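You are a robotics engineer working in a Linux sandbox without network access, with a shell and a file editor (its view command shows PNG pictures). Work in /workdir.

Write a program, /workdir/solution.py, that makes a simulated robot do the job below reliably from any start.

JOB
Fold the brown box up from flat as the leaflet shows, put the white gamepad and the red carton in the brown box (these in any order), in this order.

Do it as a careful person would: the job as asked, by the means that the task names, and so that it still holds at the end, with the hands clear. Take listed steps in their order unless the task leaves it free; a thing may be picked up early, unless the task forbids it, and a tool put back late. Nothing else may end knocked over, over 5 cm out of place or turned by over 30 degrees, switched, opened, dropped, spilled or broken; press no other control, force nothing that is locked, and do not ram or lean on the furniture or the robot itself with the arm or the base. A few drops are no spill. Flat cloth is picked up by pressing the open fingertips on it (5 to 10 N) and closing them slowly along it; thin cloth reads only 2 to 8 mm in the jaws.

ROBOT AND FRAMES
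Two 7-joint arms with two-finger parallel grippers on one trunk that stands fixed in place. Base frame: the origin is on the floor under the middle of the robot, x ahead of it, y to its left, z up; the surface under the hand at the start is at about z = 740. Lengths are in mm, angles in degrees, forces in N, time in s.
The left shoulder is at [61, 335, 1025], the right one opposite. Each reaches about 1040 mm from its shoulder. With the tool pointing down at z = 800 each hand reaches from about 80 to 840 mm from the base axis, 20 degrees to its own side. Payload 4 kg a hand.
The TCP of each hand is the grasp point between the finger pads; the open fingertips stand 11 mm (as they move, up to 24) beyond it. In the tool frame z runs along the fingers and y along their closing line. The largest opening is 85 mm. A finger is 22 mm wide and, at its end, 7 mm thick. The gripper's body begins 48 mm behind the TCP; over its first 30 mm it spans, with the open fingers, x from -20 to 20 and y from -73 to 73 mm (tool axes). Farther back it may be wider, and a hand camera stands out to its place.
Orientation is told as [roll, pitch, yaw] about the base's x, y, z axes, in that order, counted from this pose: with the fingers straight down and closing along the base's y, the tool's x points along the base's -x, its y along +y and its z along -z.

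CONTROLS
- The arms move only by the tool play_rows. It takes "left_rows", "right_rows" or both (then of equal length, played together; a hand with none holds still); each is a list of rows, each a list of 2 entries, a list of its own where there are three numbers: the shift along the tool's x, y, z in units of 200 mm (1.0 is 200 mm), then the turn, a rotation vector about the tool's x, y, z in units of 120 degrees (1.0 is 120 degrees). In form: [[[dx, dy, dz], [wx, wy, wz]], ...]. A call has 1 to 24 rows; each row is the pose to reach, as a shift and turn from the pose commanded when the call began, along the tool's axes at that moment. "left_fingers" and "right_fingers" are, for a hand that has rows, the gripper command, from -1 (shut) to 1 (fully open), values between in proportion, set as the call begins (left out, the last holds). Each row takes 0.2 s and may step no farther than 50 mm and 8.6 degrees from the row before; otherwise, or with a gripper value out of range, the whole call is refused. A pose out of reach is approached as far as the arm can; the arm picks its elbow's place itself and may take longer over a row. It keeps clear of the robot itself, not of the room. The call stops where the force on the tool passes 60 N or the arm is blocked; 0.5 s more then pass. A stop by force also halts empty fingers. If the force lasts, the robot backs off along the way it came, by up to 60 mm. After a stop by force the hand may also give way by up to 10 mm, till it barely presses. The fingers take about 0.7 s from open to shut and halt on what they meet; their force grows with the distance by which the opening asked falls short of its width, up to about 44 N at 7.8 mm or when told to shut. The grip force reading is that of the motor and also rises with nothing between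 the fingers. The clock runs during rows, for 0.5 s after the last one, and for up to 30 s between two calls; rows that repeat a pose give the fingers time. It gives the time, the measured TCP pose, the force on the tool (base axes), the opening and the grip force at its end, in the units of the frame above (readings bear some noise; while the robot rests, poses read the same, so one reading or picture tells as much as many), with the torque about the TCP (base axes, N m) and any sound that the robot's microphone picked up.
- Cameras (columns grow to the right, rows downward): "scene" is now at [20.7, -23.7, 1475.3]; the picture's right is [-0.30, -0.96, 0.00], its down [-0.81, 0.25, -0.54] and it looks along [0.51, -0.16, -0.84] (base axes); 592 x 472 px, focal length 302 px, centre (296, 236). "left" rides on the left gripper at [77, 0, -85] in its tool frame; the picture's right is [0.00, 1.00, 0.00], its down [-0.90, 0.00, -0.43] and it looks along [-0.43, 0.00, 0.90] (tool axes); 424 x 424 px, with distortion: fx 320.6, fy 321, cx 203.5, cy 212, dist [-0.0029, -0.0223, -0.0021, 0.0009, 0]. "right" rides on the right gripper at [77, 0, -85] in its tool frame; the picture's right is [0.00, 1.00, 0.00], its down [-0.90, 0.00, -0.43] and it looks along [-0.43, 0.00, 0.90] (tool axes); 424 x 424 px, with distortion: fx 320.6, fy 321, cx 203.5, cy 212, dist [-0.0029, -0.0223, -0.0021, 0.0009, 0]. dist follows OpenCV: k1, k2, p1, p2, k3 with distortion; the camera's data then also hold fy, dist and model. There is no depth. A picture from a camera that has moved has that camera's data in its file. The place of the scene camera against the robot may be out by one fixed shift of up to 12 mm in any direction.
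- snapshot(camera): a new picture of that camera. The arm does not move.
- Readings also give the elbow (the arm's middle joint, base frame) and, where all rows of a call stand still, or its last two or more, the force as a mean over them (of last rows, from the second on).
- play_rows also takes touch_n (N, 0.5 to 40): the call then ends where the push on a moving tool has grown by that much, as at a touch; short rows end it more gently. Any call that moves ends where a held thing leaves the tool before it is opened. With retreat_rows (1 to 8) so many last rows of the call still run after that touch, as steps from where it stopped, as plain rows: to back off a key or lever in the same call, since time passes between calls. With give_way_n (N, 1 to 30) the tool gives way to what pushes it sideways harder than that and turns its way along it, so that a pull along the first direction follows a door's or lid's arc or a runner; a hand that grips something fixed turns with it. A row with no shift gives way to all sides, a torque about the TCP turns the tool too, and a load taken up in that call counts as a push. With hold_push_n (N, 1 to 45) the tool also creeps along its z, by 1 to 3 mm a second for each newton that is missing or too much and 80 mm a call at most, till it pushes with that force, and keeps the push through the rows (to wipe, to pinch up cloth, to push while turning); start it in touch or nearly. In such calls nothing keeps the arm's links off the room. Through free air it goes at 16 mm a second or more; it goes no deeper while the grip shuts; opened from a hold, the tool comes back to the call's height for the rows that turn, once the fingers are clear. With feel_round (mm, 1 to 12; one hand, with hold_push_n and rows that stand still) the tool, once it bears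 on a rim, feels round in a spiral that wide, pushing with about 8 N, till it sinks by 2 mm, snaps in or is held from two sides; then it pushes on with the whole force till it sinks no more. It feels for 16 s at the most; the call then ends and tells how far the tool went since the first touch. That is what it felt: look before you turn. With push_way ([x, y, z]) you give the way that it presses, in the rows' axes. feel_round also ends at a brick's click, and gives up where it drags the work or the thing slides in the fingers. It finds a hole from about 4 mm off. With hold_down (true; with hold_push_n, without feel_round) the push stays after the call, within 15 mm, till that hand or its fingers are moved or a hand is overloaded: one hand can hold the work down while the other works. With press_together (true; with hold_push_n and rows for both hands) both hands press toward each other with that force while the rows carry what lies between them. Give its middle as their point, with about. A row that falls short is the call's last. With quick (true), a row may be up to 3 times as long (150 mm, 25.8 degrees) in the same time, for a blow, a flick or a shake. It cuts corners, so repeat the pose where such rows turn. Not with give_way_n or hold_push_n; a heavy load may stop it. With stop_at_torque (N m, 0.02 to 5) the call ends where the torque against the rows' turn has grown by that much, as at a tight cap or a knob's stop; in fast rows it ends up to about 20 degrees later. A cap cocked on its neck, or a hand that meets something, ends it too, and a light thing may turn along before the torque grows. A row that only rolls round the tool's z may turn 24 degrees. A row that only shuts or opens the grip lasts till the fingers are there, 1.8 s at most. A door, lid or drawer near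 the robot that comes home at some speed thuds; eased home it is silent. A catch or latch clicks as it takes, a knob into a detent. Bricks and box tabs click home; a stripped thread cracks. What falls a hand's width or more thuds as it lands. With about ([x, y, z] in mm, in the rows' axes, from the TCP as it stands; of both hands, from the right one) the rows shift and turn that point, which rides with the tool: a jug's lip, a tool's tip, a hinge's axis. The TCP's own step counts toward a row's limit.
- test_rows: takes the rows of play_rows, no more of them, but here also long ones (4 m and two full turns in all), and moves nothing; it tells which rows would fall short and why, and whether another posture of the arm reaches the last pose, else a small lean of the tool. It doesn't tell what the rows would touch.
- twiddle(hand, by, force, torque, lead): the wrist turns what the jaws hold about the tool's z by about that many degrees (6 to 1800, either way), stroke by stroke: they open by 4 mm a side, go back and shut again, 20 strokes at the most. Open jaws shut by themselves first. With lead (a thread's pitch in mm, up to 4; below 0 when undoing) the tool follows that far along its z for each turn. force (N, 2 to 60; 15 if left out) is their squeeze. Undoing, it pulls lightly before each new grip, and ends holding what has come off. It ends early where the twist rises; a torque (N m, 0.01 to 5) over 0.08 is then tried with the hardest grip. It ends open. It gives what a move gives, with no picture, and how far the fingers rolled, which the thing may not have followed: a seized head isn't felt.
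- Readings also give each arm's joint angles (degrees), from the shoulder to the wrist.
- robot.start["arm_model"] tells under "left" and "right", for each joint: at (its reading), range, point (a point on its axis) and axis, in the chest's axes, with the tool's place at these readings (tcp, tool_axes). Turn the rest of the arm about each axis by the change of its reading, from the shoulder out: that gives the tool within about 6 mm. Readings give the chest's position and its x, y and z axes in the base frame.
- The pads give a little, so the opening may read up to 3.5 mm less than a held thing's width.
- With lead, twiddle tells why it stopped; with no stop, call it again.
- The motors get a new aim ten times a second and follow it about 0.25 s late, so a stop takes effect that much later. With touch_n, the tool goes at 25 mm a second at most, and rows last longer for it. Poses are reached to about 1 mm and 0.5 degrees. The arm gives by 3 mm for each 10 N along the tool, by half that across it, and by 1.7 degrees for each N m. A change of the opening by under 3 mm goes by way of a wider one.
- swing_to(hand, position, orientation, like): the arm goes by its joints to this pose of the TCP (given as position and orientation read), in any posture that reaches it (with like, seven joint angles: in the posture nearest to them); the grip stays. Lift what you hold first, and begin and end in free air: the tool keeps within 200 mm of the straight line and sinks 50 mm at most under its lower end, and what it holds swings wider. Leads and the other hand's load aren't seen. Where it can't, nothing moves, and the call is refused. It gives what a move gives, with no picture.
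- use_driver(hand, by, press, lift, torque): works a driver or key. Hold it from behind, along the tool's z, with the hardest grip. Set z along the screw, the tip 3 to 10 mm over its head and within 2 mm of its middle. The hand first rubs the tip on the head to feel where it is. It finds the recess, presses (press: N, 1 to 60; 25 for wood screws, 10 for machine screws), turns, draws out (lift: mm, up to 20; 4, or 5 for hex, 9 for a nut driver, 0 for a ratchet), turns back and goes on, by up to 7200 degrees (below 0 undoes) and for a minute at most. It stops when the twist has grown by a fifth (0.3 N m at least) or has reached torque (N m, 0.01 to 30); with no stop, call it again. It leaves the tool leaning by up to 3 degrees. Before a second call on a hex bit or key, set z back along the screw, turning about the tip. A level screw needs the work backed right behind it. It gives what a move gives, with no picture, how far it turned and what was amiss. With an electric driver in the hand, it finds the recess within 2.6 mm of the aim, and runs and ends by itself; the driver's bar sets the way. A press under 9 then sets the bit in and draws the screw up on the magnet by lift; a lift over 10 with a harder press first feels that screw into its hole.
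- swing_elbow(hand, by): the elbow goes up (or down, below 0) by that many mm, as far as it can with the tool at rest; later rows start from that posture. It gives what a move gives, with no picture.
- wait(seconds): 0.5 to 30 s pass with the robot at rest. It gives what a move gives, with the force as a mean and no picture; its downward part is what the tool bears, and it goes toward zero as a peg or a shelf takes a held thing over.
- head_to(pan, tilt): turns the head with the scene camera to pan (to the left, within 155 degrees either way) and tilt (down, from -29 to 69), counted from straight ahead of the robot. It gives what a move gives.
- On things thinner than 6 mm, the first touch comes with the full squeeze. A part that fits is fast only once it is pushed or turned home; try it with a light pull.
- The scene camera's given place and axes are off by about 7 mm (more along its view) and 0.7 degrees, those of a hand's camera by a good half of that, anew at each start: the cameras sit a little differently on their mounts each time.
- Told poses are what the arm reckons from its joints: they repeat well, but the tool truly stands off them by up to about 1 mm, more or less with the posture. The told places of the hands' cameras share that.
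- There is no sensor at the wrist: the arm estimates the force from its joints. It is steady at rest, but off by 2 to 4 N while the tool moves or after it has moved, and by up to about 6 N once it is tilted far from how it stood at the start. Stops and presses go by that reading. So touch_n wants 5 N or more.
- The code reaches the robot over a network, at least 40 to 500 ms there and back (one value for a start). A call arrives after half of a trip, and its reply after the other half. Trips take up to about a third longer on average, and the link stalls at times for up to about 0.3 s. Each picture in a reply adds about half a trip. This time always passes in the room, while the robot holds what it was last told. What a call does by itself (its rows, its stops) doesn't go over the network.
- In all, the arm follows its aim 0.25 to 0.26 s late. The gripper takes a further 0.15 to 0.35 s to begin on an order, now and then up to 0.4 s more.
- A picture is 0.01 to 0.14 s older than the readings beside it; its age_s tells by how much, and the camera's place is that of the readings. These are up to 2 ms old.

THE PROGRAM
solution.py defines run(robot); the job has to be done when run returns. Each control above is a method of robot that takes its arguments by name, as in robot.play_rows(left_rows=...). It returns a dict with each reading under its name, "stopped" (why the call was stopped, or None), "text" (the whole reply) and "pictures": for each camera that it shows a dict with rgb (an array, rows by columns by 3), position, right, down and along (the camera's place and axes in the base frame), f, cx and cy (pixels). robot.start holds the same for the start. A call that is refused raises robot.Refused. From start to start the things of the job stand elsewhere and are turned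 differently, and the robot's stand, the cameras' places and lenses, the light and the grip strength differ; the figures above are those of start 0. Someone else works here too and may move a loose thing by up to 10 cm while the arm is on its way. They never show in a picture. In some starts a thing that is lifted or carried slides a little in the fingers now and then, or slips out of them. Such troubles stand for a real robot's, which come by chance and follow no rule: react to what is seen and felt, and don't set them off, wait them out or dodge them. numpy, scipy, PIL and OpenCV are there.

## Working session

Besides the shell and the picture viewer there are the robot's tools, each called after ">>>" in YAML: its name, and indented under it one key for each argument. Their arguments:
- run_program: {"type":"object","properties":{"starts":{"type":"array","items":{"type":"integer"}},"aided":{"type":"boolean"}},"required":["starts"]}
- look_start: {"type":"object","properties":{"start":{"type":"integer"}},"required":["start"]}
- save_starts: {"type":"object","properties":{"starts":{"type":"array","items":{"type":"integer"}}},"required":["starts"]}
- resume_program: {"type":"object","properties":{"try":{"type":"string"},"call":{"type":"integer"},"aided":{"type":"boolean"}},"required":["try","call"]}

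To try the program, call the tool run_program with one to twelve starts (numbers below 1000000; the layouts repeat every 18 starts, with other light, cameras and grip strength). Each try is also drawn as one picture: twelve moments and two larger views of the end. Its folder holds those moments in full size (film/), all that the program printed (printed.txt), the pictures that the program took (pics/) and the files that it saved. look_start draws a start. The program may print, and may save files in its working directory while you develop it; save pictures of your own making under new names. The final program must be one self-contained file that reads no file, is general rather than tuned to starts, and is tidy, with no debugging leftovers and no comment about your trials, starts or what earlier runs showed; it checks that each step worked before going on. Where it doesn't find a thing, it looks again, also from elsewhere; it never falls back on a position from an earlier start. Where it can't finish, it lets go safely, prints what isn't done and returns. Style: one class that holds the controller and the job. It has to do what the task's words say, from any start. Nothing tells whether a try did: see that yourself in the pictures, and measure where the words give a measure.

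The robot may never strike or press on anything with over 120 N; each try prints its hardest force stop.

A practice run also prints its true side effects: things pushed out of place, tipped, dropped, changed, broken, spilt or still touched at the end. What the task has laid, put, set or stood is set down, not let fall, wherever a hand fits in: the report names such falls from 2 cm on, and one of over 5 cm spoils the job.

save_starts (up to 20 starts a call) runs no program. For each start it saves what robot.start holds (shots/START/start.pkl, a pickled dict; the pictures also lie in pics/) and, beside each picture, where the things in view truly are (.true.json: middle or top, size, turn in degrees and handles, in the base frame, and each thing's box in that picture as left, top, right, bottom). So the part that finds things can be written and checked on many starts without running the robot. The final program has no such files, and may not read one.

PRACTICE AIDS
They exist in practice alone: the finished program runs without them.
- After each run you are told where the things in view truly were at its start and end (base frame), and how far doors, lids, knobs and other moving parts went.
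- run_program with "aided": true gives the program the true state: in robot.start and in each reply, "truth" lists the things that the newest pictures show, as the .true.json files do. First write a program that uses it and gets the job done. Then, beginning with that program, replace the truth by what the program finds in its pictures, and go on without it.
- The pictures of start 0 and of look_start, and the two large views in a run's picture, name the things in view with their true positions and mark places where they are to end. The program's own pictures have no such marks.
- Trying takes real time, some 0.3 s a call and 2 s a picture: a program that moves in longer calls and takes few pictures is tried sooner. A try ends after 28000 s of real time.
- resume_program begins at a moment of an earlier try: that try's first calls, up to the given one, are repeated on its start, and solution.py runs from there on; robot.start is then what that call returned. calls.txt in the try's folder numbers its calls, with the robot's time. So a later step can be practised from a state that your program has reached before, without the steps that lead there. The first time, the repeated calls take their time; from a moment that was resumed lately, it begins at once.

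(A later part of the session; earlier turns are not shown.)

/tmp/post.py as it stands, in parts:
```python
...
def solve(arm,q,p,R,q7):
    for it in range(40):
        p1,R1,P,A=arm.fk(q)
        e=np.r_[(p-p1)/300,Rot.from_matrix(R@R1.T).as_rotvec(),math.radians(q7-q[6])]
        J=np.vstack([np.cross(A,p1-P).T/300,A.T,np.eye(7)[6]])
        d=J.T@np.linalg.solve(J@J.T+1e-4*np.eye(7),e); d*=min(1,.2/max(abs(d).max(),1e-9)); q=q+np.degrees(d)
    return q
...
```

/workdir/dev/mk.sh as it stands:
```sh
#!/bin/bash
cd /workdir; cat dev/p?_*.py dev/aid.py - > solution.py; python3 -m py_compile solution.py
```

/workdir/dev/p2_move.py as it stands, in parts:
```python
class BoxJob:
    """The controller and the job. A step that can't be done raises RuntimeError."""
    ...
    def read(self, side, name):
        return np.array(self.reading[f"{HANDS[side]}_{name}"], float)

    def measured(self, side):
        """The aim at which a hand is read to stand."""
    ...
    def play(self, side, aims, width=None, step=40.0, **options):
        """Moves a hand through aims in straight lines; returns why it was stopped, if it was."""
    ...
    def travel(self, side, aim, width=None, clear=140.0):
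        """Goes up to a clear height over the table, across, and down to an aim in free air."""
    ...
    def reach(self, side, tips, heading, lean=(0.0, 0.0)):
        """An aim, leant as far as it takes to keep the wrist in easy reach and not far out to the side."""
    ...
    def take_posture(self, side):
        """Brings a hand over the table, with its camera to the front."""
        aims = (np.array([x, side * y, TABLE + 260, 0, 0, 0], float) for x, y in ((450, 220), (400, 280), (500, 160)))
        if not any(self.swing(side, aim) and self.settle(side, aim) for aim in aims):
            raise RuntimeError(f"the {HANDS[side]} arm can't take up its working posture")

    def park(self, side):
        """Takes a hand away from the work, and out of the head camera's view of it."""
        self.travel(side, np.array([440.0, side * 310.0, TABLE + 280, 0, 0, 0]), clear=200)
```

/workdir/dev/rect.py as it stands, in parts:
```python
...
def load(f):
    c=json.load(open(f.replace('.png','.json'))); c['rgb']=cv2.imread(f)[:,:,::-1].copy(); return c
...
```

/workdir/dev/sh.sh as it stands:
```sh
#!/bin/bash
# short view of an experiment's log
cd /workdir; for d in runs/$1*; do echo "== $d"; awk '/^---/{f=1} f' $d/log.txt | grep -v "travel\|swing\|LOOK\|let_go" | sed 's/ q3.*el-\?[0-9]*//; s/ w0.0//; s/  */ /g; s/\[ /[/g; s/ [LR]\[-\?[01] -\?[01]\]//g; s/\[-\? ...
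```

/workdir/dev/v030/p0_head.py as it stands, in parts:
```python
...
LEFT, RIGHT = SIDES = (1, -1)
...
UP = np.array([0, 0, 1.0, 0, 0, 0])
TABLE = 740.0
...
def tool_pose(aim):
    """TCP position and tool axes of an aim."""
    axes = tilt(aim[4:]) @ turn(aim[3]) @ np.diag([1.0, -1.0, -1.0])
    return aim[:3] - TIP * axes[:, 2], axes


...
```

>>> run_program:
  starts: [45,41,40]
  aided: true

```text
start 45: the program ran to its end; ended at 260 s after 110 calls; force stops 0; side effects: return box is still touched; picture: runs/033_start45/film.png
truly, at the start (base frame, mm): brown box middle [637.0, -93.0, 741.0], turned 108.0 degrees; white gamepad middle [572.0, -384.0, 752.0], turned -7.0 degrees; brown box inside top [633.0, -94.0, 743.0], turned 108.0 degrees; red carton middle [711.0, -428.0, 755.0], turned -27.0 degrees; brown box right back ear middle [504.0, 6.0, 741.0], turned to 0.0 degrees (shut 90.0, open 0.0); brown box left back ear middle [585.0, -251.0, 741.0], turned to 0.0 degrees (shut 90.0, open 0.0); brown box right inner wall middle [574.0, 106.0, 741.0], turned to 0.0 degrees (shut 90.0, open 0.0); brown box right wall top middle [585.0, 74.0, 741.0], turned to 0.0 degrees (shut 90.0, open 0.0); brown box right outer wall middle [595.0, 40.0, 741.0], turned to 0.0 degrees (shut 90.0, open 0.0); brown box back wall middle [544.0, -123.0, 741.0], turned to 0.0 degrees (shut 90.0, open 0.0); red tube cap middle [505.0, 241.0, 750.0], turned 90.0 degrees; brown box left inner wall middle [700.0, -293.0, 741.0], turned to 0.0 degrees (shut 90.0, open 0.0); brown box left wall top middle [690.0, -260.0, 741.0], turned to 0.0 degrees (shut 90.0, open 0.0); brown box left outer wall middle [679.0, -227.0, 741.0], turned to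 0.0 degrees (shut 90.0, open 0.0); swab tube middle [505.0, 304.0, 780.0], turned -90.0 degrees; brown box right front ear middle [689.0, 64.0, 741.0], turned to 0.0 degrees (shut 90.0, open 0.0)
truly, at the end (base frame, mm): brown box middle [644.0, -91.0, 741.0], turned 109.0 degrees; white gamepad middle [572.0, -384.0, 752.0], turned -7.0 degrees; brown box inside top [641.0, -92.0, 743.0], turned 109.0 degrees; red carton middle [711.0, -428.0, 755.0], turned -27.0 degrees; brown box back wall middle [551.0, -122.0, 742.0], turned to 0.4 degrees (shut 90.0, open 0.0); brown box left outer wall middle [689.0, -223.0, 742.0], turned to 0.3 degrees (shut 90.0, open 0.0); brown box left back ear middle [596.0, -249.0, 742.0], turned to 0.1 degrees (shut 90.0, open 0.0); brown box front wall middle [737.0, -59.0, 742.0], turned to -0.0 degrees (shut 90.0, open 0.0); brown box left wall top middle [700.0, -256.0, 742.0], turned to 0.1 degrees (shut 90.0, open 0.0); brown box left front ear middle [779.0, -188.0, 742.0], turned to 0.1 degrees (shut 90.0, open 0.0); brown box right outer wall middle [602.0, 36.0, 761.0], turned to 37.9 degrees (shut 90.0, open 0.0); brown box left inner wall middle [711.0, -289.0, 742.0], turned to 0.2 degrees (shut 90.0, open 0.0); brown box right back ear middle [510.0, 6.0, 742.0], turned to 0.2 degrees (shut 90.0, open 0.0); brown box right wall top middle [593.0, 62.0, 782.0], turned to 0.8 degrees (shut 90.0, open 0.0); brown box right inner wall middle [585.0, 87.0, 804.0], turned to 0.9 degrees (shut 90.0, open 0.0); brown box right front ear middle [693.0, 68.0, 742.0], turned to 0.8 degrees (shut 90.0, open 0.0)
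truly, parts that move: brown box right back ear turns from 90 (shut) to 0 (open) degrees: 0 at the start, 0 to 0.2 on the way, 0.2 at the end; brown box left back ear turns from 90 (shut) to 0 (open) degrees: 0 at the start, 0 to 0.1 on the way, 0.1 at the end; brown box right inner wall turns from 90 (shut) to 0 (open) degrees: 0 at the start, -0.1 to 2.1 on the way, 0.9 at the end; brown box right wall top turns from 90 (shut) to 0 (open) degrees: 0 at the start, 0 to 3.1 on the way, 0.8 at the end; brown box right outer wall turns from 90 (shut) to 0 (open) degrees: 0 at the start, 0 to 83.6 on the way, 37.9 at the end; brown box back wall turns from 90 (shut) to 0 (open) degrees: 0 at the start, -0.1 to 11.4 on the way, 0.4 at the end; brown box left inner wall turns from 90 (shut) to 0 (open) degrees: 0 at the start, 0 to 0.4 on the way, 0.2 at the end; brown box left wall top turns from 90 (shut) to 0 (open) degrees: 0 at the start, -0.1 to 1.2 on the way, 0.1 at the end

start 41: the program ran to its end; ended at 243 s after 112 calls; force stops 0; side effects: return box is still touched; picture: runs/033_start41/film.png
truly, at the start (base frame, mm): brown box middle [398.0, -155.0, 741.0], turned 75.0 degrees; white gamepad middle [537.0, -368.0, 752.0], turned -12.0 degrees; brown box inside top [394.0, -154.0, 743.0], turned 75.0 degrees; red carton middle [562.0, -180.0, 755.0], turned -9.0 degrees; brown box right back ear middle [339.0, -1.0, 741.0], turned to 0.0 degrees (shut 90.0, open 0.0); brown box right outer wall middle [434.0, -20.0, 741.0], turned to 0.0 degrees (shut 90.0, open 0.0); brown box right wall top middle [442.0, 14.0, 741.0], turned to 0.0 degrees (shut 90.0, open 0.0); brown box right inner wall middle [451.0, 47.0,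 741.0], turned to 0.0 degrees (shut 90.0, open 0.0); brown box back wall middle [303.0, -131.0, 741.0], turned to 0.0 degrees (shut 90.0, open 0.0); brown box right front ear middle [526.0, -50.0, 741.0], turned to 0.0 degrees (shut 90.0, open 0.0); brown box left wall top middle [354.0, -325.0, 741.0], turned to 0.0 degrees (shut 90.0, open 0.0); brown box left inner wall middle [345.0, -358.0, 741.0], turned to 0.0 degrees (shut 90.0, open 0.0); brown box left outer wall middle [363.0, -291.0, 741.0], turned to 0.0 degrees (shut 90.0, open 0.0); brown box left back ear middle [270.0, -261.0, 741.0], turned to 0.0 degrees (shut 90.0, open 0.0); brown box front wall middle [493.0, -180.0, 741.0], turned to 0.0 degrees (shut 90.0, open 0.0); brown box left front ear middle [458.0, -310.0, 741.0], turned to 0.0 degrees (shut 90.0, open 0.0)
truly, at the end (base frame, mm): brown box middle [407.0, -161.0, 741.0], turned 71.0 degrees; white gamepad middle [537.0, -368.0, 752.0], turned -12.0 degrees; brown box inside top [403.0, -160.0, 743.0], turned 71.0 degrees; red carton middle [569.0, -184.0, 755.0], turned -13.0 degrees; brown box back wall middle [315.0, -129.0, 751.0], turned to 16.9 degrees (shut 90.0, open 0.0); brown box front wall middle [492.0, -191.0, 762.0], turned to 41.3 degrees (shut 90.0, open 0.0); brown box right outer wall middle [451.0, -34.0, 760.0], turned to 34.7 degrees (shut 90.0, open 0.0); brown box right back ear middle [362.0, -2.0, 750.0], turned to 0.1 degrees (shut 90.0, open 0.0); brown box left outer wall middle [362.0, -288.0, 760.0], turned to 35.2 degrees (shut 90.0, open 0.0); brown box left back ear middle [272.0, -256.0, 750.0], turned to 0.1 degrees (shut 90.0, open 0.0); brown box right wall top middle [461.0, -7.0, 779.0],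 turned to 0.7 degrees (shut 90.0, open 0.0); brown box left wall top middle [352.0, -314.0, 780.0], turned to 0.8 degrees (shut 90.0, open 0.0); brown box right front ear middle [537.0, -64.0, 760.0], turned to -3.5 degrees (shut 90.0, open 0.0); brown box right inner wall middle [470.0, 19.0, 800.0], turned to 0.8 degrees (shut 90.0, open 0.0); brown box left front ear middle [447.0, -318.0, 760.0], turned to -3.5 degrees (shut 90.0, open 0.0); brown box left inner wall middle [343.0, -340.0, 801.0], turned to 0.9 degrees (shut 90.0, open 0.0)
truly, parts that move: brown box right back ear turns from 90 (shut) to 0 (open) degrees: 0 at the start, 0 to 0.1 on the way, 0.1 at the end; brown box right outer wall turns from 90 (shut) to 0 (open) degrees: 0 at the start, 0 to 84.9 on the way, 34.7 at the end; brown box right wall top turns from 90 (shut) to 0 (open) degrees: 0 at the start, 0 to 2.2 on the way, 0.7 at the end; brown box right inner wall turns from 90 (shut) to 0 (open) degrees: 0 at the start, 0 to 1.2 on the way, 0.8 at the end; brown box back wall turns from 90 (shut) to 0 (open) degrees: 0 at the start, 0 to 44.2 on the way, 16.9 at the end; brown box right front ear turns from 90 (shut) to 0 (open) degrees: 0 at the start, -19.4 to 0.6 on the way, -3.5 at the end; brown box left wall top turns from 90 (shut) to 0 (open) degrees: 0 at the start, 0 to 3.4 on the way, 0.8 at the end; brown box left inner wall turns from 90 (shut) to 0 (open) degrees: 0 at the start, 0 to 2.3 on the way, 0.9 at the end

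start 40: the program ran to its end; ended at 212 s after 97 calls; force stops 1, the hardest at 60 N; side effects: return box is still touched; picture: runs/033_start40/film.png
truly, at the start (base frame, mm): brown box middle [626.0, 16.0, 741.0], turned 81.0 degrees; white gamepad middle [725.0, -367.0, 752.0], turned 55.0 degrees; brown box inside top [622.0, 17.0, 743.0], turned 81.0 degrees; red carton middle [562.0, -405.0, 755.0], turned -145.0 degrees; brown box back wall middle [529.0, 31.0, 741.0], turned to 0.0 degrees (shut 90.0, open 0.0); brown box right back ear middle [551.0, 164.0, 741.0], turned to 0.0 degrees (shut 90.0, open 0.0); brown box right outer wall middle [647.0, 155.0, 741.0], turned to 0.0 degrees (shut 90.0, open 0.0); brown box left back ear middle [509.0, -102.0, 741.0], turned to 0.0 degrees (shut 90.0, open 0.0); brown box right wall top middle [652.0, 189.0, 741.0], turned to 0.0 degrees (shut 90.0, open 0.0); red tube cap middle [605.0, 291.0, 750.0], turned 90.0 degrees; brown box right inner wall middle [658.0, 223.0, 741.0], turned to 0.0 degrees (shut 90.0, open 0.0); brown box left inner wall middle [594.0, -190.0, 741.0], turned to 0.0 degrees (shut 90.0, open 0.0); swab tube middle [605.0, 354.0, 780.0], turned -90.0 degrees; brown box left wall top middle [599.0, -156.0, 741.0], turned to 0.0 degrees (shut 90.0, open 0.0); brown box left outer wall middle [604.0, -122.0, 741.0], turned to 0.0 degrees (shut 90.0, open 0.0); brown box front wall middle [723.0, 1.0, 741.0], turned to 0.0 degrees (shut 90.0, open 0.0)
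truly, at the end (base frame, mm): brown box middle [629.0, 14.0, 741.0], turned 77.0 degrees; white gamepad middle [725.0, -367.0, 752.0], turned 55.0 degrees; brown box inside top [625.0, 14.0, 743.0], turned 77.0 degrees; red carton middle [562.0, -405.0, 755.0], turned -145.0 degrees; brown box back wall middle [533.0, 36.0, 742.0], turned to 0.2 degrees (shut 90.0, open 0.0); brown box right outer wall middle [659.0, 145.0, 759.0], turned to 34.1 degrees (shut 90.0, open 0.0); brown box right back ear middle [565.0, 167.0, 742.0], turned to 0.1 degrees (shut 90.0, open 0.0); brown box front wall middle [717.0, -7.0, 762.0], turned to 40.8 degrees (shut 90.0, open 0.0); brown box right wall top middle [666.0, 173.0, 779.0], turned to 0.9 degrees (shut 90.0, open 0.0); brown box right front ear middle [747.0, 124.0, 760.0], turned to -3.5 degrees (shut 90.0, open 0.0); brown box right inner wall middle [672.0, 200.0, 799.0], turned to 1.0 degrees (shut 90.0, open 0.0); brown box left outer wall middle [597.0, -123.0, 742.0], turned to 0.0 degrees (shut 90.0, open 0.0); brown box left back ear middle [504.0, -96.0, 742.0], turned to 0.0 degrees (shut 90.0, open 0.0); brown box left front ear middle [685.0, -138.0, 761.0], turned to 0.0 degrees (shut 90.0, open 0.0); brown box left wall top middle [589.0, -157.0, 742.0], turned to 0.9 degrees (shut 90.0, open 0.0); red tube cap middle [605.0, 291.0, 750.0], turned 90.0 degrees
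truly, parts that move: brown box back wall turns from 90 (shut) to 0 (open) degrees: 0 at the start, 0 to 0.2 on the way, 0.2 at the end; brown box right back ear turns from 90 (shut) to 0 (open) degrees: 0 at the start, 0 to 0.1 on the way, 0.1 at the end; brown box right outer wall turns from 90 (shut) to 0 (open) degrees: 0 at the start, 0 to 82.8 on the way, 34.1 at the end; brown box left back ear turns from 90 (shut) to 0 (open) degrees: 0 at the start, 0 to 0 on the way, 0 at the end; brown box right wall top turns from 90 (shut) to 0 (open) degrees: 0 at the start, -0.1 to 1.1 on the way, 0.9 at the end; brown box right inner wall turns from 90 (shut) to 0 (open) degrees: 0 at the start, -0.9 to 1.2 on the way, 1 at the end; brown box left inner wall turns from 90 (shut) to 0 (open) degrees: 0 at the start, -0.3 to 0 on the way, 0 at the end; brown box left wall top turns from 90 (shut) to 0 (open) degrees: 0 at the start, 0 to 0.9 on the way, 0.9 at the end
```

```bash
cd /workdir; dev/sh.sh 033
```

```text
== runs/033_start40
---
52 press r [1.3 35.8 4.3] e28.3 F[7.1 1.5 25.4] F0 N0 [1.5 1.8 -0.2]
61 meet_edge l [-73. 199.8 -0.9] e0.0 F[-0.6 0.1 1.4] F0 N0 [1.1 0.3 -0.1]
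62 raise_end l [-69.7 200.5 -1.3] e3.9 F[-9.4 -0.2 4.6] F0 N0 [0.1 0.1 -1.1]
64 raise_end l [-63.7 179. 50.7] e0.7 F[-0.6 -0.1 1.1] F0 N0 L[4 1 0] [0.3 -0.9 -1.1]
66 raise_end l [-67.6 200.3 0.3] e5.2 F[-6.2 -1. 1.8] F0 N0 L[4 1 0] [0.3 -0.9 -1.1]
69 raise_end l [-66.6 125.5 82.3] e7.8 F[-9.2 2.7 -1.1] F0 N0 L[83 0 -1] [0.3 -0.9 -2.1]
70 raise_end l [-83.6 166.6 65.9] e0.9 F[-0.5 0.7 -1. ] F0 N0 L[39 1 1] [0.3 -0.9 -2.1]
96 press l [2.4 -35.4 3.2] e28.0 F[-6.3 2. 34.5] F0 N0 L[38 1 1] [2.3 1.1 0.6]
118 meet_edge r [75.3 -200. 0. ] e0.0 F[1.5 -0.1 -0.9] F0 N0 L[38 1 1] [2.2 1.9 0.3]
120 raise_end r [73.6 -200.6 0.2] e5.6 F[11.1 0.9 -1.2] F0 N0 L[38 1 1] R[1 0 0] [2.2 1.9 -0.7]
121 raise_end r [73.2 -200.1 10.4] e0.0 F[1.1 -0.1 -0.4] F0 N0 L[38 1 1] R[0 1 0] [2.2 1.9 -0.7] !stopped in row 3 (left hand): the force on the tool 
152 press l [36.7 22.2 2. ] e28.1 F[5.8 -1.2 26.9] F0 N0 L[38 1 1] R[0 1 0] [2.4 2. -0.6]
172 press l [-33.4 21.5 1.9] e25.6 F[-5.2 -0.1 34.8] F0 N0 L[38 1 1] R[0 1 0] [2.4 1.8 -0.5]
191 meet_edge r [144.8 -24.6 3.1] e0.0 F[0.8 0.1 1.1] w30.4 F0 N0 L[38 1 1] R[0 1 0] [2.4 2.6 -0.4]
192 lift_wall r [144.1 -25.7 3.4] e7.9 F[12.3 2.1 -0.7] w30.8 F2 N0 L[38 1 1] R[0 1 0] [2.4 2.6 -0.4]
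193 lift_wall r [142.9 -26. 8.5] e7.3 F[11.9 2.6 -1.9] w30.4 F9 N0 L[38 1 1] R[0 1 0] [1.4 2.4 -0.4]
195 lift_wall r [143.3 -28.8 8.2] e8.5 F[10.5 0.3 -1.4] w30.1 F10 N0 L[38 1 1] R[0 1 0] [1.4 2.4 -0.4]
196 lift_wall r [138.3 -29.3 24.9] e9.0 F[11.5 -1. -2.6] w30.1 F25 N0 L[38 1 1] R[0 1 0] [1.4 2.4 -0.4]
197 lift_wall r [111.7 -28.5 53.9] e7.9 F[7.6 -1.5 2.1] w30.4 F62 N0 L[-8 0|34 1 1] R[0 1 0] [1.4 2.4 -0.4]
199 bend_wall r [84.5 -65. 48.4] e1.6 F[5.3 2.6 -0.5] F85 N0 L[-19 0|36 1 1] R[0 1 0] [1.4 2.4 -0.4]
== runs/033_start41
---
48 press r [-0.1 34.5 3.9] e20.4 F[7.1 -3.1 38. ] F0 N0 [0.9 0.5 -0.5]
58 meet_edge l [-72. 200.9 -0.3] e0.0 F[-0.1 -0.5 -0.9] F0 N0 [1.3 -2. -0.4]
60 raise_end l [-71.8 200.2 -0.5] e6.8 F[-10.7 1.4 4.4] F0 N0 [1.3 -2. -0.4]
61 raise_end l [-70.6 182.8 49.4] e8.6 F[-11.2 4.9 0.4] F0 N0 L[33 1 0] [1.3 -2. -0.4]
64 raise_end l [-68.2 199.3 1.3] e6.7 F[-10.6 -2.5 -0.6] F0 N0 L[8 1 1] [1.3 -2. -0.4]
66 raise_end l [-64.2 124.9 83.7] e6.3 F[-8.7 -0.2 -3.6] F0 N0 L[85 2 1] [2.2 -1.8 -1.4]
67 raise_end l [-82. 166. 66.8] e0.8 F[0.1 -1.1 -1. ] F0 N0 L[40 1 1] [2.2 -1.8 -1.4]
89 press l [1.1 -35.8 4.3] e26.2 F[-8. 1.2 36. ] F0 N0 L[39 1 1] [1.6 -2.5 -0.4]
112 meet_edge r [74.5 -200.4 0.5] e0.0 F[2.3 -1.7 -1.5] F0 N0 L[39 1 1] [2.4 1.8 -0.6]
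113 raise_end r [74.4 -200.3 -0.2] e7.0 F[10.3 -1.4 0.2] F0 N0 L[39 1 1] [2.4 1.8 -0.6]
115 raise_end r [71.7 -181.8 52.5] e6.9 F[12.3 -4.2 1.7] F0 N0 L[39 1 1] R[32 3 1] [1.4 1.5 -0.6]
117 raise_end r [70.2 -199.5 3. ] e6.2 F[8.5 -1.4 0.2] F0 N0 L[39 1 1] R[9 0 0] [1.4 1.5 -0.6]
120 raise_end r [64.3 -125.2 86.5] e3.6 F[9.3 -0.3 -2.1] F0 N0 L[39 1 1] R[85 3 2] [1.7 0.6 -1.6]
121 raise_end r [84.4 -166.1 66.2] e0.7 F[0.6 -0.2 -0.4] F0 N0 L[39 1 1] R[40 1 1] [1.7 0.6 -1.6]
156 press r [35. -22.2 2.2] e12.9 F[2.9 1.6 34.1] F0 N0 L[39 1 1] R[40 1 1] [1.4 0.8 0.2]
168 meet_edge l [-140.9 24.8 1. ] e0.0 F[-1. -0.3 0.3] w30.0 F0 N0 L[39 1 1] R[40 1 1] [0.9 -1.8 0.4]
169 lift_wall l [-139.8 23.7 0.5] e7.2 F[-12.4 -0.5 5.2] w30.4 F0 N0 L[39 1 1] R[40 1 1] [0.9 -1.8 0.4]
170 lift_wall l [-135.4 26.1 3.4] e4.1 F[-4.1 0.5 -1. ] w30.0 F0 N1 L[39 1 1] R[40 1 1] [1.9 -1.5 -0.6]
172 lift_wall l [-139.3 28.3 3.1] e8.4 F[-10.4 3.1 1.8] w30.4 F0 N1 L[39 1 1] R[40 1 1] [1.9 -1.5 -0.6]
172 lift_wall l [-137.2 29. 16.4] e12.4 F[-13.3 3.4 -2.5] w30.4 F0 N13 L[39 1 1] R[40 1 1] [2.8 -1.2 -0.6]
174 lift_wall l [-113.1 28.1 48.4] e11.3 F[-17.1 6.9 8.7] w30.8 F1 N44 L[38 1 1] R[39 1 1] [8.5 -2.6 -1.6]
175 bend_wall l [-83. 65.2 48.2] e0.8 F[-1.1 -0.9 -0.9] F1 N17 L[38 1 1] R[39 1 1] [8.5 -2.6 -1.6]
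198 press l [-34.4 -3.7 2.6] e22.1 F[-7.8 2.9 34.5] F1 N17 L[38 1 1] R[39 1 1] [2.4 -2.4 0.5]
220 meet_edge r [145.2 -50.2 -0.5] e0.0 F[1.9 -1.8 2.5] w30.4 F1 N17 L[38 1 1] R[39 1 1] [2.6 0.3 0.1]
222 lift_wall r [144.4 -50.3 0.4] e7.4 F[11.3 -1.2 2.8] w30.0 F1 N17 L[38 1 1] R[39 1 1] [2.6 0.3 0.1]
223 lift_wall r [143.3 -49.6 6.6] e7.3 F[11.4 -0.2 -0.9] w30.0 F10 N17 L[38 1 1] R[39 1 1] [2.6 0.3 0.1]
224 lift_wall r [143. -51.8 6.4] e7.2 F[10.2 -2. -0.1] w30.4 F10 N17 L[38 1 1] R[39 1 1] [2.6 0.3 0.1]
225 lift_wall r [137.9 -51.8 22.9] e7.3 F[13.5 -2.5 0.6] w30.8 F26 N17 L[38 1 1] R[39 1 1] [2.6 0.3 0.1]
227 lift_wall r [111.8 -51.3 50.4] e6.3 F[8.9 -2.7 5.1] w30.8 F62 N17 L[-8 0|35 1 1] R[-8 0|36 1 1] [2.6 0.3 0.1]
228 bend_wall r [85. -87.6 49.5] e3.2 F[5. 0.2 1.2] F86 N17 L[-19 0|36 1 1] R[-20 0|37 1 1] [2.6 0.3 -0.9]
== runs/033_start45
---
59 press r [1.3 34.8 4.1] e25.8 F[3.2 0.2 30.9] F0 N0 [1.4 1.6 -0.8]
72 meet_edge l [-72. 199.2 0.7] e0.0 F[-0.4 -0.5 1.7] F0 N0 [1.1 -0.8 -0.8]
74 raise_end l [-71.8 199.7 -0.3] e6.9 F[-9.5 -0.6 8.3] F0 N0 [1.1 -0.8 -0.8]
76 raise_end l [-62.9 180.3 50.9] e1.2 F[0. -1.3 1.6] F0 N0 L[5 1 0] [1.1 -0.8 -0.8]
79 raise_end l [-67.4 199.6 1.2] e5.9 F[-8.1 -1.2 2.4] F0 N0 L[4 1 0] [1.1 -0.8 -0.8]
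81 raise_end l [-62.2 125.8 84.6] e4.6 F[-4.5 0.8 0.9] F0 N0 L[84 3 2] [2. -1.2 -2.8]
83 raise_end l [-82.4 166.8 66.4] e0.9 F[0.2 -0.4 0.8] F0 N0 L[40 1 1] [2. -1.2 -2.8]
113 press l [1.3 -36.3 4.6] e27.7 F[6.6 -1.9 23.4] F0 N0 L[39 1 1] [1.9 -0.9 -0.7]
128 meet_edge r [-74.7 -200.1 -0.2] e0.0 F[1.2 0.3 -1.8] F0 N0 L[39 1 1] [0.4 3.5 0.2]
130 raise_end r [-71.9 -201.4 -0.3] e4.6 F[-7.1 1.9 2.8] F0 N0 L[39 1 1] [-0.6 3.8 0.2]
132 raise_end r [-66. -179.5 51.3] e0.4 F[2.1 2.1 -1.8] F0 N0 L[38 1 1] R[0 1 0] [-0.6 3.8 1.2]
134 raise_end r [-63.3 -200. 2.4] e1.0 F[-0.7 1.9 -0.9] F0 N0 L[38 1 1] [-0.6 3.8 1.2]
137 raise_end r [-61.6 -123.3 86.9] e0.4 F[-0.1 1.6 -1.2] F0 N0 L[38 1 1] [-0.6 3.8 1.2]
139 raise_end r [-84.8 -166.1 66.5] e0.5 F[0.9 2.1 0.6] F0 N0 L[38 1 1] [-0.6 3.8 1.2]
162 press l [36. 20.1 3. ] e28.1 F[5.5 0.7 26. ] F0 N0 L[38 1 1] [0.9 2.4 -0.1]
175 meet_edge r [-141.8 -25.2 1.1] e0.0 F[-1.3 1. 2.1] w29.7 F0 N0 L[38 1 1] [0.7 3.2 -0.1]
177 lift_wall r [-140.8 -23.1 0.2] e7.4 F[-11.8 3.9 10.9] w30.5 F0 N0 L[38 1 1] [0.7 3.2 -0.1]
178 lift_wall r [-136.3 -24.9 3.5] e3.9 F[-5.5 2.3 0.6] w29.7 F0 N0 L[38 1 1] [1.7 2.9 -0.1]
180 lift_wall r [-140.3 -26.9 3.1] e8.0 F[-11.4 -0.1 1.6] w30.0 F0 N0 L[38 1 1] [1.7 2.9 -0.1]
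181 lift_wall r [-136.1 -27.4 16. ] e10.6 F[-10.5 -0.8 -3. ] w30.5 F1 N11 L[38 1 1] [3.9 3.3 0.9]
183 lift_wall r [-102.7 -25.6 46.9] e1.3 F[-0.7 2.7 0. ] w29.7 F1 N0 L[38 1 1] [6.1 3.7 1.9]
185 bend_wall r [-82.6 -65.4 48.6] e0.7 F[1.6 1.3 1.2] F1 N0 L[38 1 1] [6.1 3.7 1.9]
211 press r [-34.3 -21.9 2.4] e23.0 F[-9. 0.2 34.8] F1 N0 L[38 1 1] [1.3 3.3 0.2]
235 meet_edge l [145.2 25.2 3.9] e0.0 F[2. -1.4 1.6] w30.0 F0 N0 L[38 1 1] [2.1 0.4 0.1]
236 lift_wall l [144.6 26. 4.9] e8.0 F[9.8 -2.1 1.8] w30.5 F1 N0 L[38 1 1] [2.1 0.4 0.1]
238 lift_wall l [143.5 26.9 9.8] e7.7 F[10.6 -1.8 1.1] w30.0 F7 N0 L[38 1 1] [2.1 0.4 0.1]
240 lift_wall l [135.4 24.9 9. ] e0.9 F[-0.6 0.6 3. ] w30.5 F0 N0 L[38 1 1] [2.1 0.4 0.1]
241 lift_wall l [130.5 24.7 24.2] e0.8 F[1.1 -0.4 1.2] w30.0 F0 N0 L[38 1 1] [2.1 0.4 0.1]
243 lift_wall l [106.4 24.9 51. ] e0.2 F[0.2 -0.2 1. ] w30.0 F0 N0 L[38 1 1] [2.1 0.4 0.1]
245 bend_wall l [82.5 64.8 49.4] e0.7 F[0.3 -1. 1.6] F0 N0 L[38 1 1] [2.1 0.4 0.1]
```

```bash
cd /workdir; cat > dev/x3.py <<'EOF'
def run(robot):
    out=sys.stdout; sys.stdout=open('log.txt','w',buffering=1)
    e=BoxJob(robot); D=[]
    try:
        for side in SIDES: e.take_posture(side)
        e.park(RIGHT)
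        for side,x,y,h,lean in ((LEFT,300,120,0,(0,0)),(LEFT,420,-120,90,(0,.22)),(LEFT,740,150,0,(0,.3)),(RIGHT,430,50,0,(0,0)),(RIGHT,400,-200,170,(0,0))):
            if side==RIGHT: e.park(LEFT)
            a=e.reach(side,(x,y,TABLE),h,lean); e.travel(side,a+10*UP,0)
            for d in ((0,0,3),(0,0,-5),(0,0,-14),(4,0,-14),(-9,0,-14),(-3,6,-14),(-3,-6,-14),(-5,0,-22),(0,0,-5),(0,0,8)):
                r=e.play(side,[a+np.r_[d,0,0,0]]*2,step=6)
                D.append(dict(side=side,aim=e.aim[side],m=e.measured(side),F=e.read(side,'contact_force'),q=e.read(side,'joint angles'),r=r))
            if x==740:
                e.play(side,[a-20*UP]*2,step=6)
                for n in (30,38,44):
                    r=e.play(side,[e.aim[side]]*6,hold_push_n=n,hold_down=True,push_way=(-tool_pose(a)[1][2]).tolist()); print(n,r,e.read(side,'contact_force'),e.measured(side)-a)
                e.play(side,[e.aim[side]+50*UP]*3,step=10); e.aim[side]=e.measured(side)
    except Exception as x:
        traceback.print_exc(file=sys.stdout)
    pickle.dump((D,e.arms,e.chest),open('D.pkl','wb'))
    sys.stdout=out
EOF
dev/mk.sh < dev/x3.py
```

```text
(no output)
```

>>> run_program:
  starts: [45]
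  aided: true

```text
start 45: the program ran to its end; ended at 166 s after 76 calls; force stops 0; side effects: none; picture: runs/034_start45/film.png
truly, at the start (base frame, mm): brown box middle [637.0, -93.0, 741.0], turned 108.0 degrees; white gamepad middle [572.0, -384.0, 752.0], turned -7.0 degrees; brown box inside top [633.0, -94.0, 743.0], turned 108.0 degrees; red carton middle [711.0, -428.0, 755.0], turned -27.0 degrees; brown box right back ear middle [504.0, 6.0, 741.0], turned to 0.0 degrees (shut 90.0, open 0.0); brown box left back ear middle [585.0, -251.0, 741.0], turned to 0.0 degrees (shut 90.0, open 0.0); brown box right inner wall middle [574.0, 106.0, 741.0], turned to 0.0 degrees (shut 90.0, open 0.0); brown box right wall top middle [585.0, 74.0, 741.0], turned to 0.0 degrees (shut 90.0, open 0.0); brown box right outer wall middle [595.0, 40.0, 741.0], turned to 0.0 degrees (shut 90.0, open 0.0); brown box back wall middle [544.0, -123.0, 741.0], turned to 0.0 degrees (shut 90.0, open 0.0); red tube cap middle [505.0, 241.0, 750.0], turned 90.0 degrees; brown box left inner wall middle [700.0, -293.0, 741.0], turned to 0.0 degrees (shut 90.0, open 0.0); brown box left wall top middle [690.0, -260.0, 741.0], turned to 0.0 degrees (shut 90.0, open 0.0); brown box left outer wall middle [679.0, -227.0, 741.0], turned to 0.0 degrees (shut 90.0, open 0.0); swab tube middle [505.0, 304.0, 780.0], turned -90.0 degrees; brown box right front ear middle [689.0, 64.0, 741.0], turned to 0.0 degrees (shut 90.0, open 0.0)
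truly, at the end (base frame, mm): brown box middle [637.0, -93.0, 741.0], turned 108.0 degrees; white gamepad middle [572.0, -384.0, 752.0], turned -7.0 degrees; brown box inside top [633.0, -94.0, 743.0], turned 108.0 degrees; brown box back wall middle [544.0, -123.0, 741.0], turned to 0.0 degrees (shut 90.0, open 0.0); brown box left back ear middle [585.0, -251.0, 741.0], turned to 0.0 degrees (shut 90.0, open 0.0); brown box right back ear middle [504.0, 6.0, 741.0], turned to 0.0 degrees (shut 90.0, open 0.0); swab tube middle [505.0, 304.0, 780.0], turned -90.0 degrees; brown box left outer wall middle [679.0, -227.0, 741.0], turned to 0.0 degrees (shut 90.0, open 0.0); brown box left wall top middle [690.0, -260.0, 741.0], turned to 0.0 degrees (shut 90.0, open 0.0); blue spray cap middle [505.0, 367.0, 753.0], turned 90.0 degrees; dusting brush middle [505.0, 430.0, 777.0], turned -90.0 degrees; red tube cap middle [505.0, 241.0, 750.0], turned 90.0 degrees; brown box right outer wall middle [595.0, 40.0, 741.0], turned to 0.0 degrees (shut 90.0, open 0.0); brown box left inner wall middle [700.0, -293.0, 741.0], turned to 0.0 degrees (shut 90.0, open 0.0); pocket spray middle [505.0, 493.0, 783.0], turned -90.0 degrees; brown box right wall top middle [585.0, 74.0, 741.0], turned to 0.0 degrees (shut 90.0, open 0.0)
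truly, parts that move: brown box right back ear turns from 90 (shut) to 0 (open) degrees: 0 at the start, 0 to 0 on the way, 0 at the end; brown box left back ear turns from 90 (shut) to 0 (open) degrees: 0 at the start, 0 to 0 on the way, 0 at the end; brown box right inner wall turns from 90 (shut) to 0 (open) degrees: 0 at the start, 0 to 0 on the way, 0 at the end; brown box right wall top turns from 90 (shut) to 0 (open) degrees: 0 at the start, 0 to 0 on the way, 0 at the end; brown box right outer wall turns from 90 (shut) to 0 (open) degrees: 0 at the start, 0 to 0 on the way, 0 at the end; brown box back wall turns from 90 (shut) to 0 (open) degrees: 0 at the start, 0 to 0 on the way, 0 at the end; brown box left inner wall turns from 90 (shut) to 0 (open) degrees: 0 at the start, 0 to 0 on the way, 0 at the end; brown box left wall top turns from 90 (shut) to 0 (open) degrees: 0 at the start, 0 to 0 on the way, 0 at the end
```

```bash
cd /workdir; cat runs/034_start45/log.txt | cut -c1-250; cat > /tmp/k.py <<'EOF'
import pickle,numpy as np
from scipy.spatial.transform import Rotation as R
from scipy.optimize import least_squares
np.set_printoptions(precision=2,suppress=True,linewidth=160)
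D,arms,chest=pickle.load(open('/workdir/runs/034_start45/D.pkl','rb'))
def jac(arm,q,tips):
    P,A=np.array(arm['point'],float),np.array(arm['axis'],float)
    for k in range(7):
        r=R.from_rotvec(A[k]*(q[k]-arm['at'][k]),degrees=True); P[k:]=P[k]+r.apply(P[k:]-P[k]); A[k:]=r.apply(A[k:])
    return np.cross(A,tips-chest-P).T
D=[d for d in D if not d['r']]
J=[jac(arms[d['side']],d['q'],d['m'][:3]) for d in D]; E=[(d['aim']-d['m'])[:3] for d in D]
for grp in ([0,1,2,3,4,5,5],[0,0,1,1,2,2,2],[0,0,0,0,1,1,1]):
    f=lambda k:np.concatenate([np.linalg.solve(j/(np.exp(k)[grp]*1e3)@j.T,e)+d['F'] for j,e,d in zip(J,E,D)])
    s=least_squares(f,np.full(max(grp)+1,6.),loss='soft_l1'); print(np.exp(s.x),f(s.x).std())
for i in range(2,len(D),10):
    j=J[i]; print((j/(np.exp(s.x)[grp]*1e3)@j.T).ravel(),E[i],D[i]['F'],f(s.x).reshape(-1,3)[i])
EOF
python3 /tmp/k.py
```

```text
30 None [-13.2   3.5  30.3] [ 0.6 -0.2  0.6 -0.  -0.   0. ]
38 None [-16.8   4.2  38.1] [ 0.6 -0.3  0.6 -0.  -0.   0. ]
44 None [-19.8   5.3  43.8] [ 0.7 -0.3  0.5 -0.1 -0.   0. ]
[    502.25     260.99     558.46       0.    210672.72 4146728.28] 3.582115741251922
[2.35e+02 2.85e+01 4.96e+09] 3.9009363238670867
[384.46  68.86] 4.340680525848804
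[ 2.26 -0.96  0.27 -0.96  1.5  -0.25  0.27 -0.25  0.28] [-0.2   0.26  0.1 ] [ 0.1 -0.2  1.5] [0.04 0.04 2.13]
[ 2.93 -0.06  0.6  -0.06  1.96 -0.78  0.6  -0.78  1.07] [ -0.27   0.12 -15.89] [-6.8  8.  28.2] [-2.17 -1.39  4.02]
[ 2.38  0.36  0.81  0.36  3.15 -0.65  0.81 -0.65  1.65] [ -0.34   0.36 -14.75] [-9.6  2.5 21.4] [-5.15 -0.42  9.16]
[2.58 0.16 0.49 0.16 2.39 0.51 0.49 0.51 0.85] [  0.16  -0.1  -13.7 ] [-6.4 -3.1 24. ] [-2.67  1.07  3.16]
[2.72 0.45 0.43 0.45 1.24 0.17 0.43 0.17 0.38] [  0.04  -0.03 -13.6 ] [-7.1 -0.8 31.2] [ -0.56   3.11 -13.96]
```

```bash
cd /workdir; sed -n 48,66p dev/exp.py | cut -c1-260; grep -h -o "stopped in row[^)]*): [a-z ]*block.\{0,120\}" runs/*/printed.txt runs/*/log.txt | cut -c1-200 | head -5; grep -l "block" runs/*/printed.txt runs/*/log.txt; cat >> /tmp/k.py <<'EOF'
print()
for b in range(1,5):
    e=np.array(E[b*10+1:b*10+9]); F=-np.array([d['F'] for d in D[b*10+1:b*10+9]]); K=np.linalg.lstsq(e,F,rcond=None)[0].T
    print(np.linalg.inv(K).ravel(),(e@K.T-F).std(),D[b*10+2]['q'])
for d,e in list(zip(D,E))[20:30]: print(e,d['F'],d['m'][:3])
EOF
python3 /tmp/k.py | tail -15
```

```text
def S(a): return math.sin(math.radians(a))
HN={1:'left',-1:'right'}
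def unhold(e,h):
    p,R=e.cmd[h]
    if p[2]<740+35:
        e.mv(h,[(p+np.array([0,0,36]),R)]*2); e.sync(h)
def hold(e,sy,x,y,lean=15,n=42,push=(0,0)):
    h=HN[sy]; R=e.ori(180,sy*lean)
    unhold(e,h)
    p=e.L(e.cmd[h][0]+e.cmd[h][1][:,2]*24.2)
    zz=15 if (p[2]<40 and abs(p[1])<90) else 100
    e.mv(h,[e.pose([p[0],p[1],zz],e.cmd[h][1]),e.pose([x,y,zz],R),e.pose([x,y,10],R)],0)
    way=(R.T@np.array([0,0,-1.])).tolist()
    e.mv(h,[e.cmd[h]]*5,hold_push_n=n/2,hold_down=True,push_way=way); e.sync(h)
    F=np.array(e.last[h+'_contact_force']); d=(F*n/F[2]-e.B@np.array([*push,0]))/1.7; d[2]=0
    p=e.cmd[h][0]
    e.mv(h,[(p+d*k,e.cmd[h][1]) for k in (.4,.7,1,1,1)],hold_push_n=n,hold_down=True,push_way=way); e.sync(h); e.state('hold')
def tip(e,h): return e.L(e.meas(h)[0]+e.meas(h)[1][:,2]*24.2)
def wall(e,sx,sy,top,y=None):
stopped in row 16 (right hand): the arm was blocked; the commanded pose is now the measure
stopped in row 4 (right hand): the arm was blocked (upper arm on something outside); the c
stopped in row 4 (right hand): the arm was blocked (upper arm on something outside); the c
stopped in row 5 (right hand): the arm was blocked (upper arm on something outside); the c
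stopped in row 2 (right hand): the arm was blocked (upper arm on something outside); the c
runs/028_start12/log.txt
runs/028_start9/log.txt
runs/029_start22/log.txt
runs/029_start23/log.txt
runs/029_start31/log.txt
runs/029_start34/log.txt

[ 0.98  0.05  0.2   0.12  0.77 -0.19  0.23 -0.2   0.66] 0.6434728509090867 [  50.3   48.4    6.8   90.7  -24.8   34.2 -116.3]
[ 0.62  0.22  0.25  0.11  1.2  -0.08  0.28 -0.14  0.83] 0.7277625182344014 [  8.8  69.    7.2  43.  -26.4  68.2   3.7]
[ 0.81 -0.1   0.18 -0.06  0.72  0.08  0.16  0.25  0.64] 0.7888908131356205 [ 50.2  48.6   7.7  88.6  -8.5  43.3 -39. ]
[0.87 0.1  0.2  0.16 0.61 0.07 0.15 0.08 0.47] 0.8073744899535914 [ 24.   35.9   4.2 122.6  -6.1  21.5 155.1]
[ 0.05  0.08 -0.12] [0.2 0.3 1.1] [739.95 149.92 743.12]
[-0.35  0.32 -5.93] [-3.6  0.7  9.8] [740.35 149.68 740.93]
[ -0.34   0.36 -14.75] [-9.6  2.5 21.4] [740.34 149.64 740.75]
[  1.31   0.8  -14.66] [-11.    2.   21.1] [742.69 149.2  740.66]
[ -9.34   0.43 -14.98] [ 9.   0.  15.2] [740.34 149.57 740.98]
[ -3.18   6.4  -14.83] [ 0.4 -4.2 17.5] [740.18 149.6  740.83]
[ -3.23  -5.6  -14.8 ] [-4.7  6.5 21. ] [740.23 149.6  740.8 ]
[ -5.23   0.44 -22.77] [-4.6  1.9 28. ] [740.23 149.56 740.77]
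[-0.25  0.42 -5.83] [-4.1 -0.2  9.8] [740.25 149.58 740.83]
[ 0.05  0.08 -0.62] [ 0.2 -0.7  1.1] [739.95 149.92 748.62]
```

```bash
cd /workdir; for f in runs/028_start12/log.txt runs/028_start9/log.txt; do grep -n -B2 "block" $f | cut -c1-210 | head -12; grep -o "press [lr] .* e[0-9.]* F\[[^]]*\]" $f | sed 's/.* e/e/' | sort -t e -k2 -n | tail -3; done; grep -h "passed" runs/031_start62/log.txt | head -1 | sed 's/.*!/!/'; grep -n -i "block\|limit" runs/028_start9/calls.txt | head -3; sed -n 1,26p dev/old/p4_fold.py | tail -16
```

```text
148-373 travel r [-360.2 -221.9  129.2] e0.9 F[ 1.3 -0.9  0.8] w85.2 q7 61 el-382 F87 N90 L[90 90|90 80 99] R[90 90|90 80 99] [0. 0. 0.]
149-  ITEM 22 {'name': 'white gamepad', 'centre': [447.0, -415.0, 752.0], 'size': [125.0, 52.0, 24.0], 'yaw': -28.0, 'tilt': 0, 'foot_top_z': [740.0, 764.0]}
150:378 travel r [-359.8 -240.6  140.1] e0.0 F[ 1.9 -1.4 -0.5] w78.0 q7 145 el-421 F87 N90 L[90 90|90 80 99] R[90 90|90 80 99] [0. 0. 0.] the right upper arm leant on something, up to 66 N stopped in row 16 (ri
151:380 settle r [-357.4 -242.9   97.5] e0.0 F[ 0.9 -1.6 -0.4] w78.0 q7 143 el-420 F87 N90 L[90 90|90 80 99] R[90 90|90 80 99] [0. 0. 0.] the right upper arm leant on something, up to 46 N stopped in row 4 (rig
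152-381 settle r [-360.3 -237.3   54.2] e4.1 F[ 1.4  0.6 -0.5] w78.0 q7 140 el-429 F87 N90 L[90 90|90 80 99] R[90 90|90 80 99] [0. 0. 0.] the right upper arm leant on something, up to 27 N
153-382 settle r [-360.4 -236.9   54.7] e4.5 F[1.4 0.7 0.5] w78.0 q7 141 el-430 F87 N90 L[90 90|90 80 99] R[90 90|90 80 99] [0. 0. 0.] the right upper arm leant on something, up to 43 N
154:384 pick r [-359.  -239.7   43.7] e0.0 F[ 0.6 -0.8 -0.1] w78.0 q7 142 el-420 F87 N90 L[90 90|90 80 99] R[90 90|90 80 99] [0. 0. 0.] the right upper arm leant on something, up to 60 N stopped in row 4 (right
--
160-400 settle r [-360.3 -238.2   54.6] e4.8 F[ 1.6 -0.7  0.7] w78.0 q7 141 el-430 F87 N90 L[90 90|90 80 99] R[90 90|90 80 99] [0. 0. 0.] the right upper arm leant on something, up to 34 N
161-401 settle r [-362.  -236.6   51.7] e1.2 F[1.6 0.  0.1] w78.0 q7 141 el-430 F87 N90 L[90 90|90 80 99] R[90 90|90 80 99] [0. 0. 0.] the right upper arm leant on something, up to 37 N
162:404 pick r [-359.7 -239.6   36.9] e0.0 F[ 0.8 -0.7 -0.8] w78.0 q7 142 el-420 F87 N90 L[90 90|90 80 99] R[90 90|90 80 99] [0. 0. 0.] the right upper arm leant on something, up to 63 N stopped in row 5 (right
--
e27.7 F[-0.6  0.8 41.3]
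e28.1 F[-1.5  0.2 41.2]
e28.2 F[-1.1 -0.3 39.2]
7-29 press l [37.  42.7  3.6] e31.9 F[ 0.3  1.7 32.7] w0.0 q7 -27 el214 F0 N0 [ 2. -2.  0.]
8-30 press l [37.1 42.7  3.6] e38.1 F[ 0.4  1.8 39.5] w0.0 q7 -27 el216 F0 N0 [ 2. -2.  0.]
9:31 press l [38.1 42.5  5. ] e0.0 F[-1.4 -0.   3.2] w0.0 q7 -26 el217 F0 N0 [ 3. -2.  0.] stopped in row 2 (left hand): the arm was blocked (hand on something outside); the command
--
15-40 press l [36.5 42.8  3.5] e30.2 F[ 1.1  1.5 32.9] w0.0 q7 -28 el211 F0 N0 [ 2. -1.  0.]
16-42 press l [36.4 42.6  3.3] e35.9 F[ 0.9  1.6 37.8] w0.0 q7 -28 el212 F0 N0 [ 2. -1.  0.]
17:43 press l [37.2 42.5  4.7] e0.0 F[-2.   0.6  3.3] w0.0 q7 -28 el214 F0 N0 [ 3. -1.  0.] stopped in row 2 (left hand): the arm was blocked (hand on something outside); the command
--
22-51 press l [37.2 42.2  3.6] e20.9 F[-7.7  7.1 27.4] w0.0 q7 -29 el207 F0 N0 [ 2. -2.  0.]
23-52 press l [37.3 42.3  3.6] e31.6 F[-1.3  2.1 34.2] w0.0 q7 -28 el211 F0 N0 [ 2. -2.  0.]
24:54 press l [37.6 42.3  4.8] e0.0 F[-3.   0.6  5.1] w0.0 q7 -28 el213 F0 N0 [ 2. -2.  0.] stopped in row 3 (left hand): the arm was blocked (hand on something outside); the command
--
e31.9 F[ 0.3  1.7 32.7]
e35.9 F[ 0.9  1.6 37.8]
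e38.1 F[ 0.4  1.8 39.5]
!stopped in row 3 (right hand): the force on the tool passed its limit at 60 N (the readings are from after the
        if not self.travel(side, above, 0):
            return False
        wanted = turn(self.box[2]) @ [-brace, 0, force]
        aim = above - [0, 0, 8 + force / 2, 0, 0, 0]
        for _ in range(3):
            if self.play(side, [aim, aim], step=6):
                return False
            missing = wanted - self.read(side, "contact_force")
            if np.abs(missing).max() < 4:
                break
            aim = aim - np.r_[np.clip(missing / 1.7, -16, 16), 0, 0, 0]
        down = (-tool_pose(aim)[1][2]).tolist()
        stopped = self.play(side, [self.aim[side]] * 2, hold_push_n=force, hold_down=True, push_way=down)
        return not stopped and abs(self.local(self.measured(side))[2] - CARD) < 5

    def let_go(self):
```

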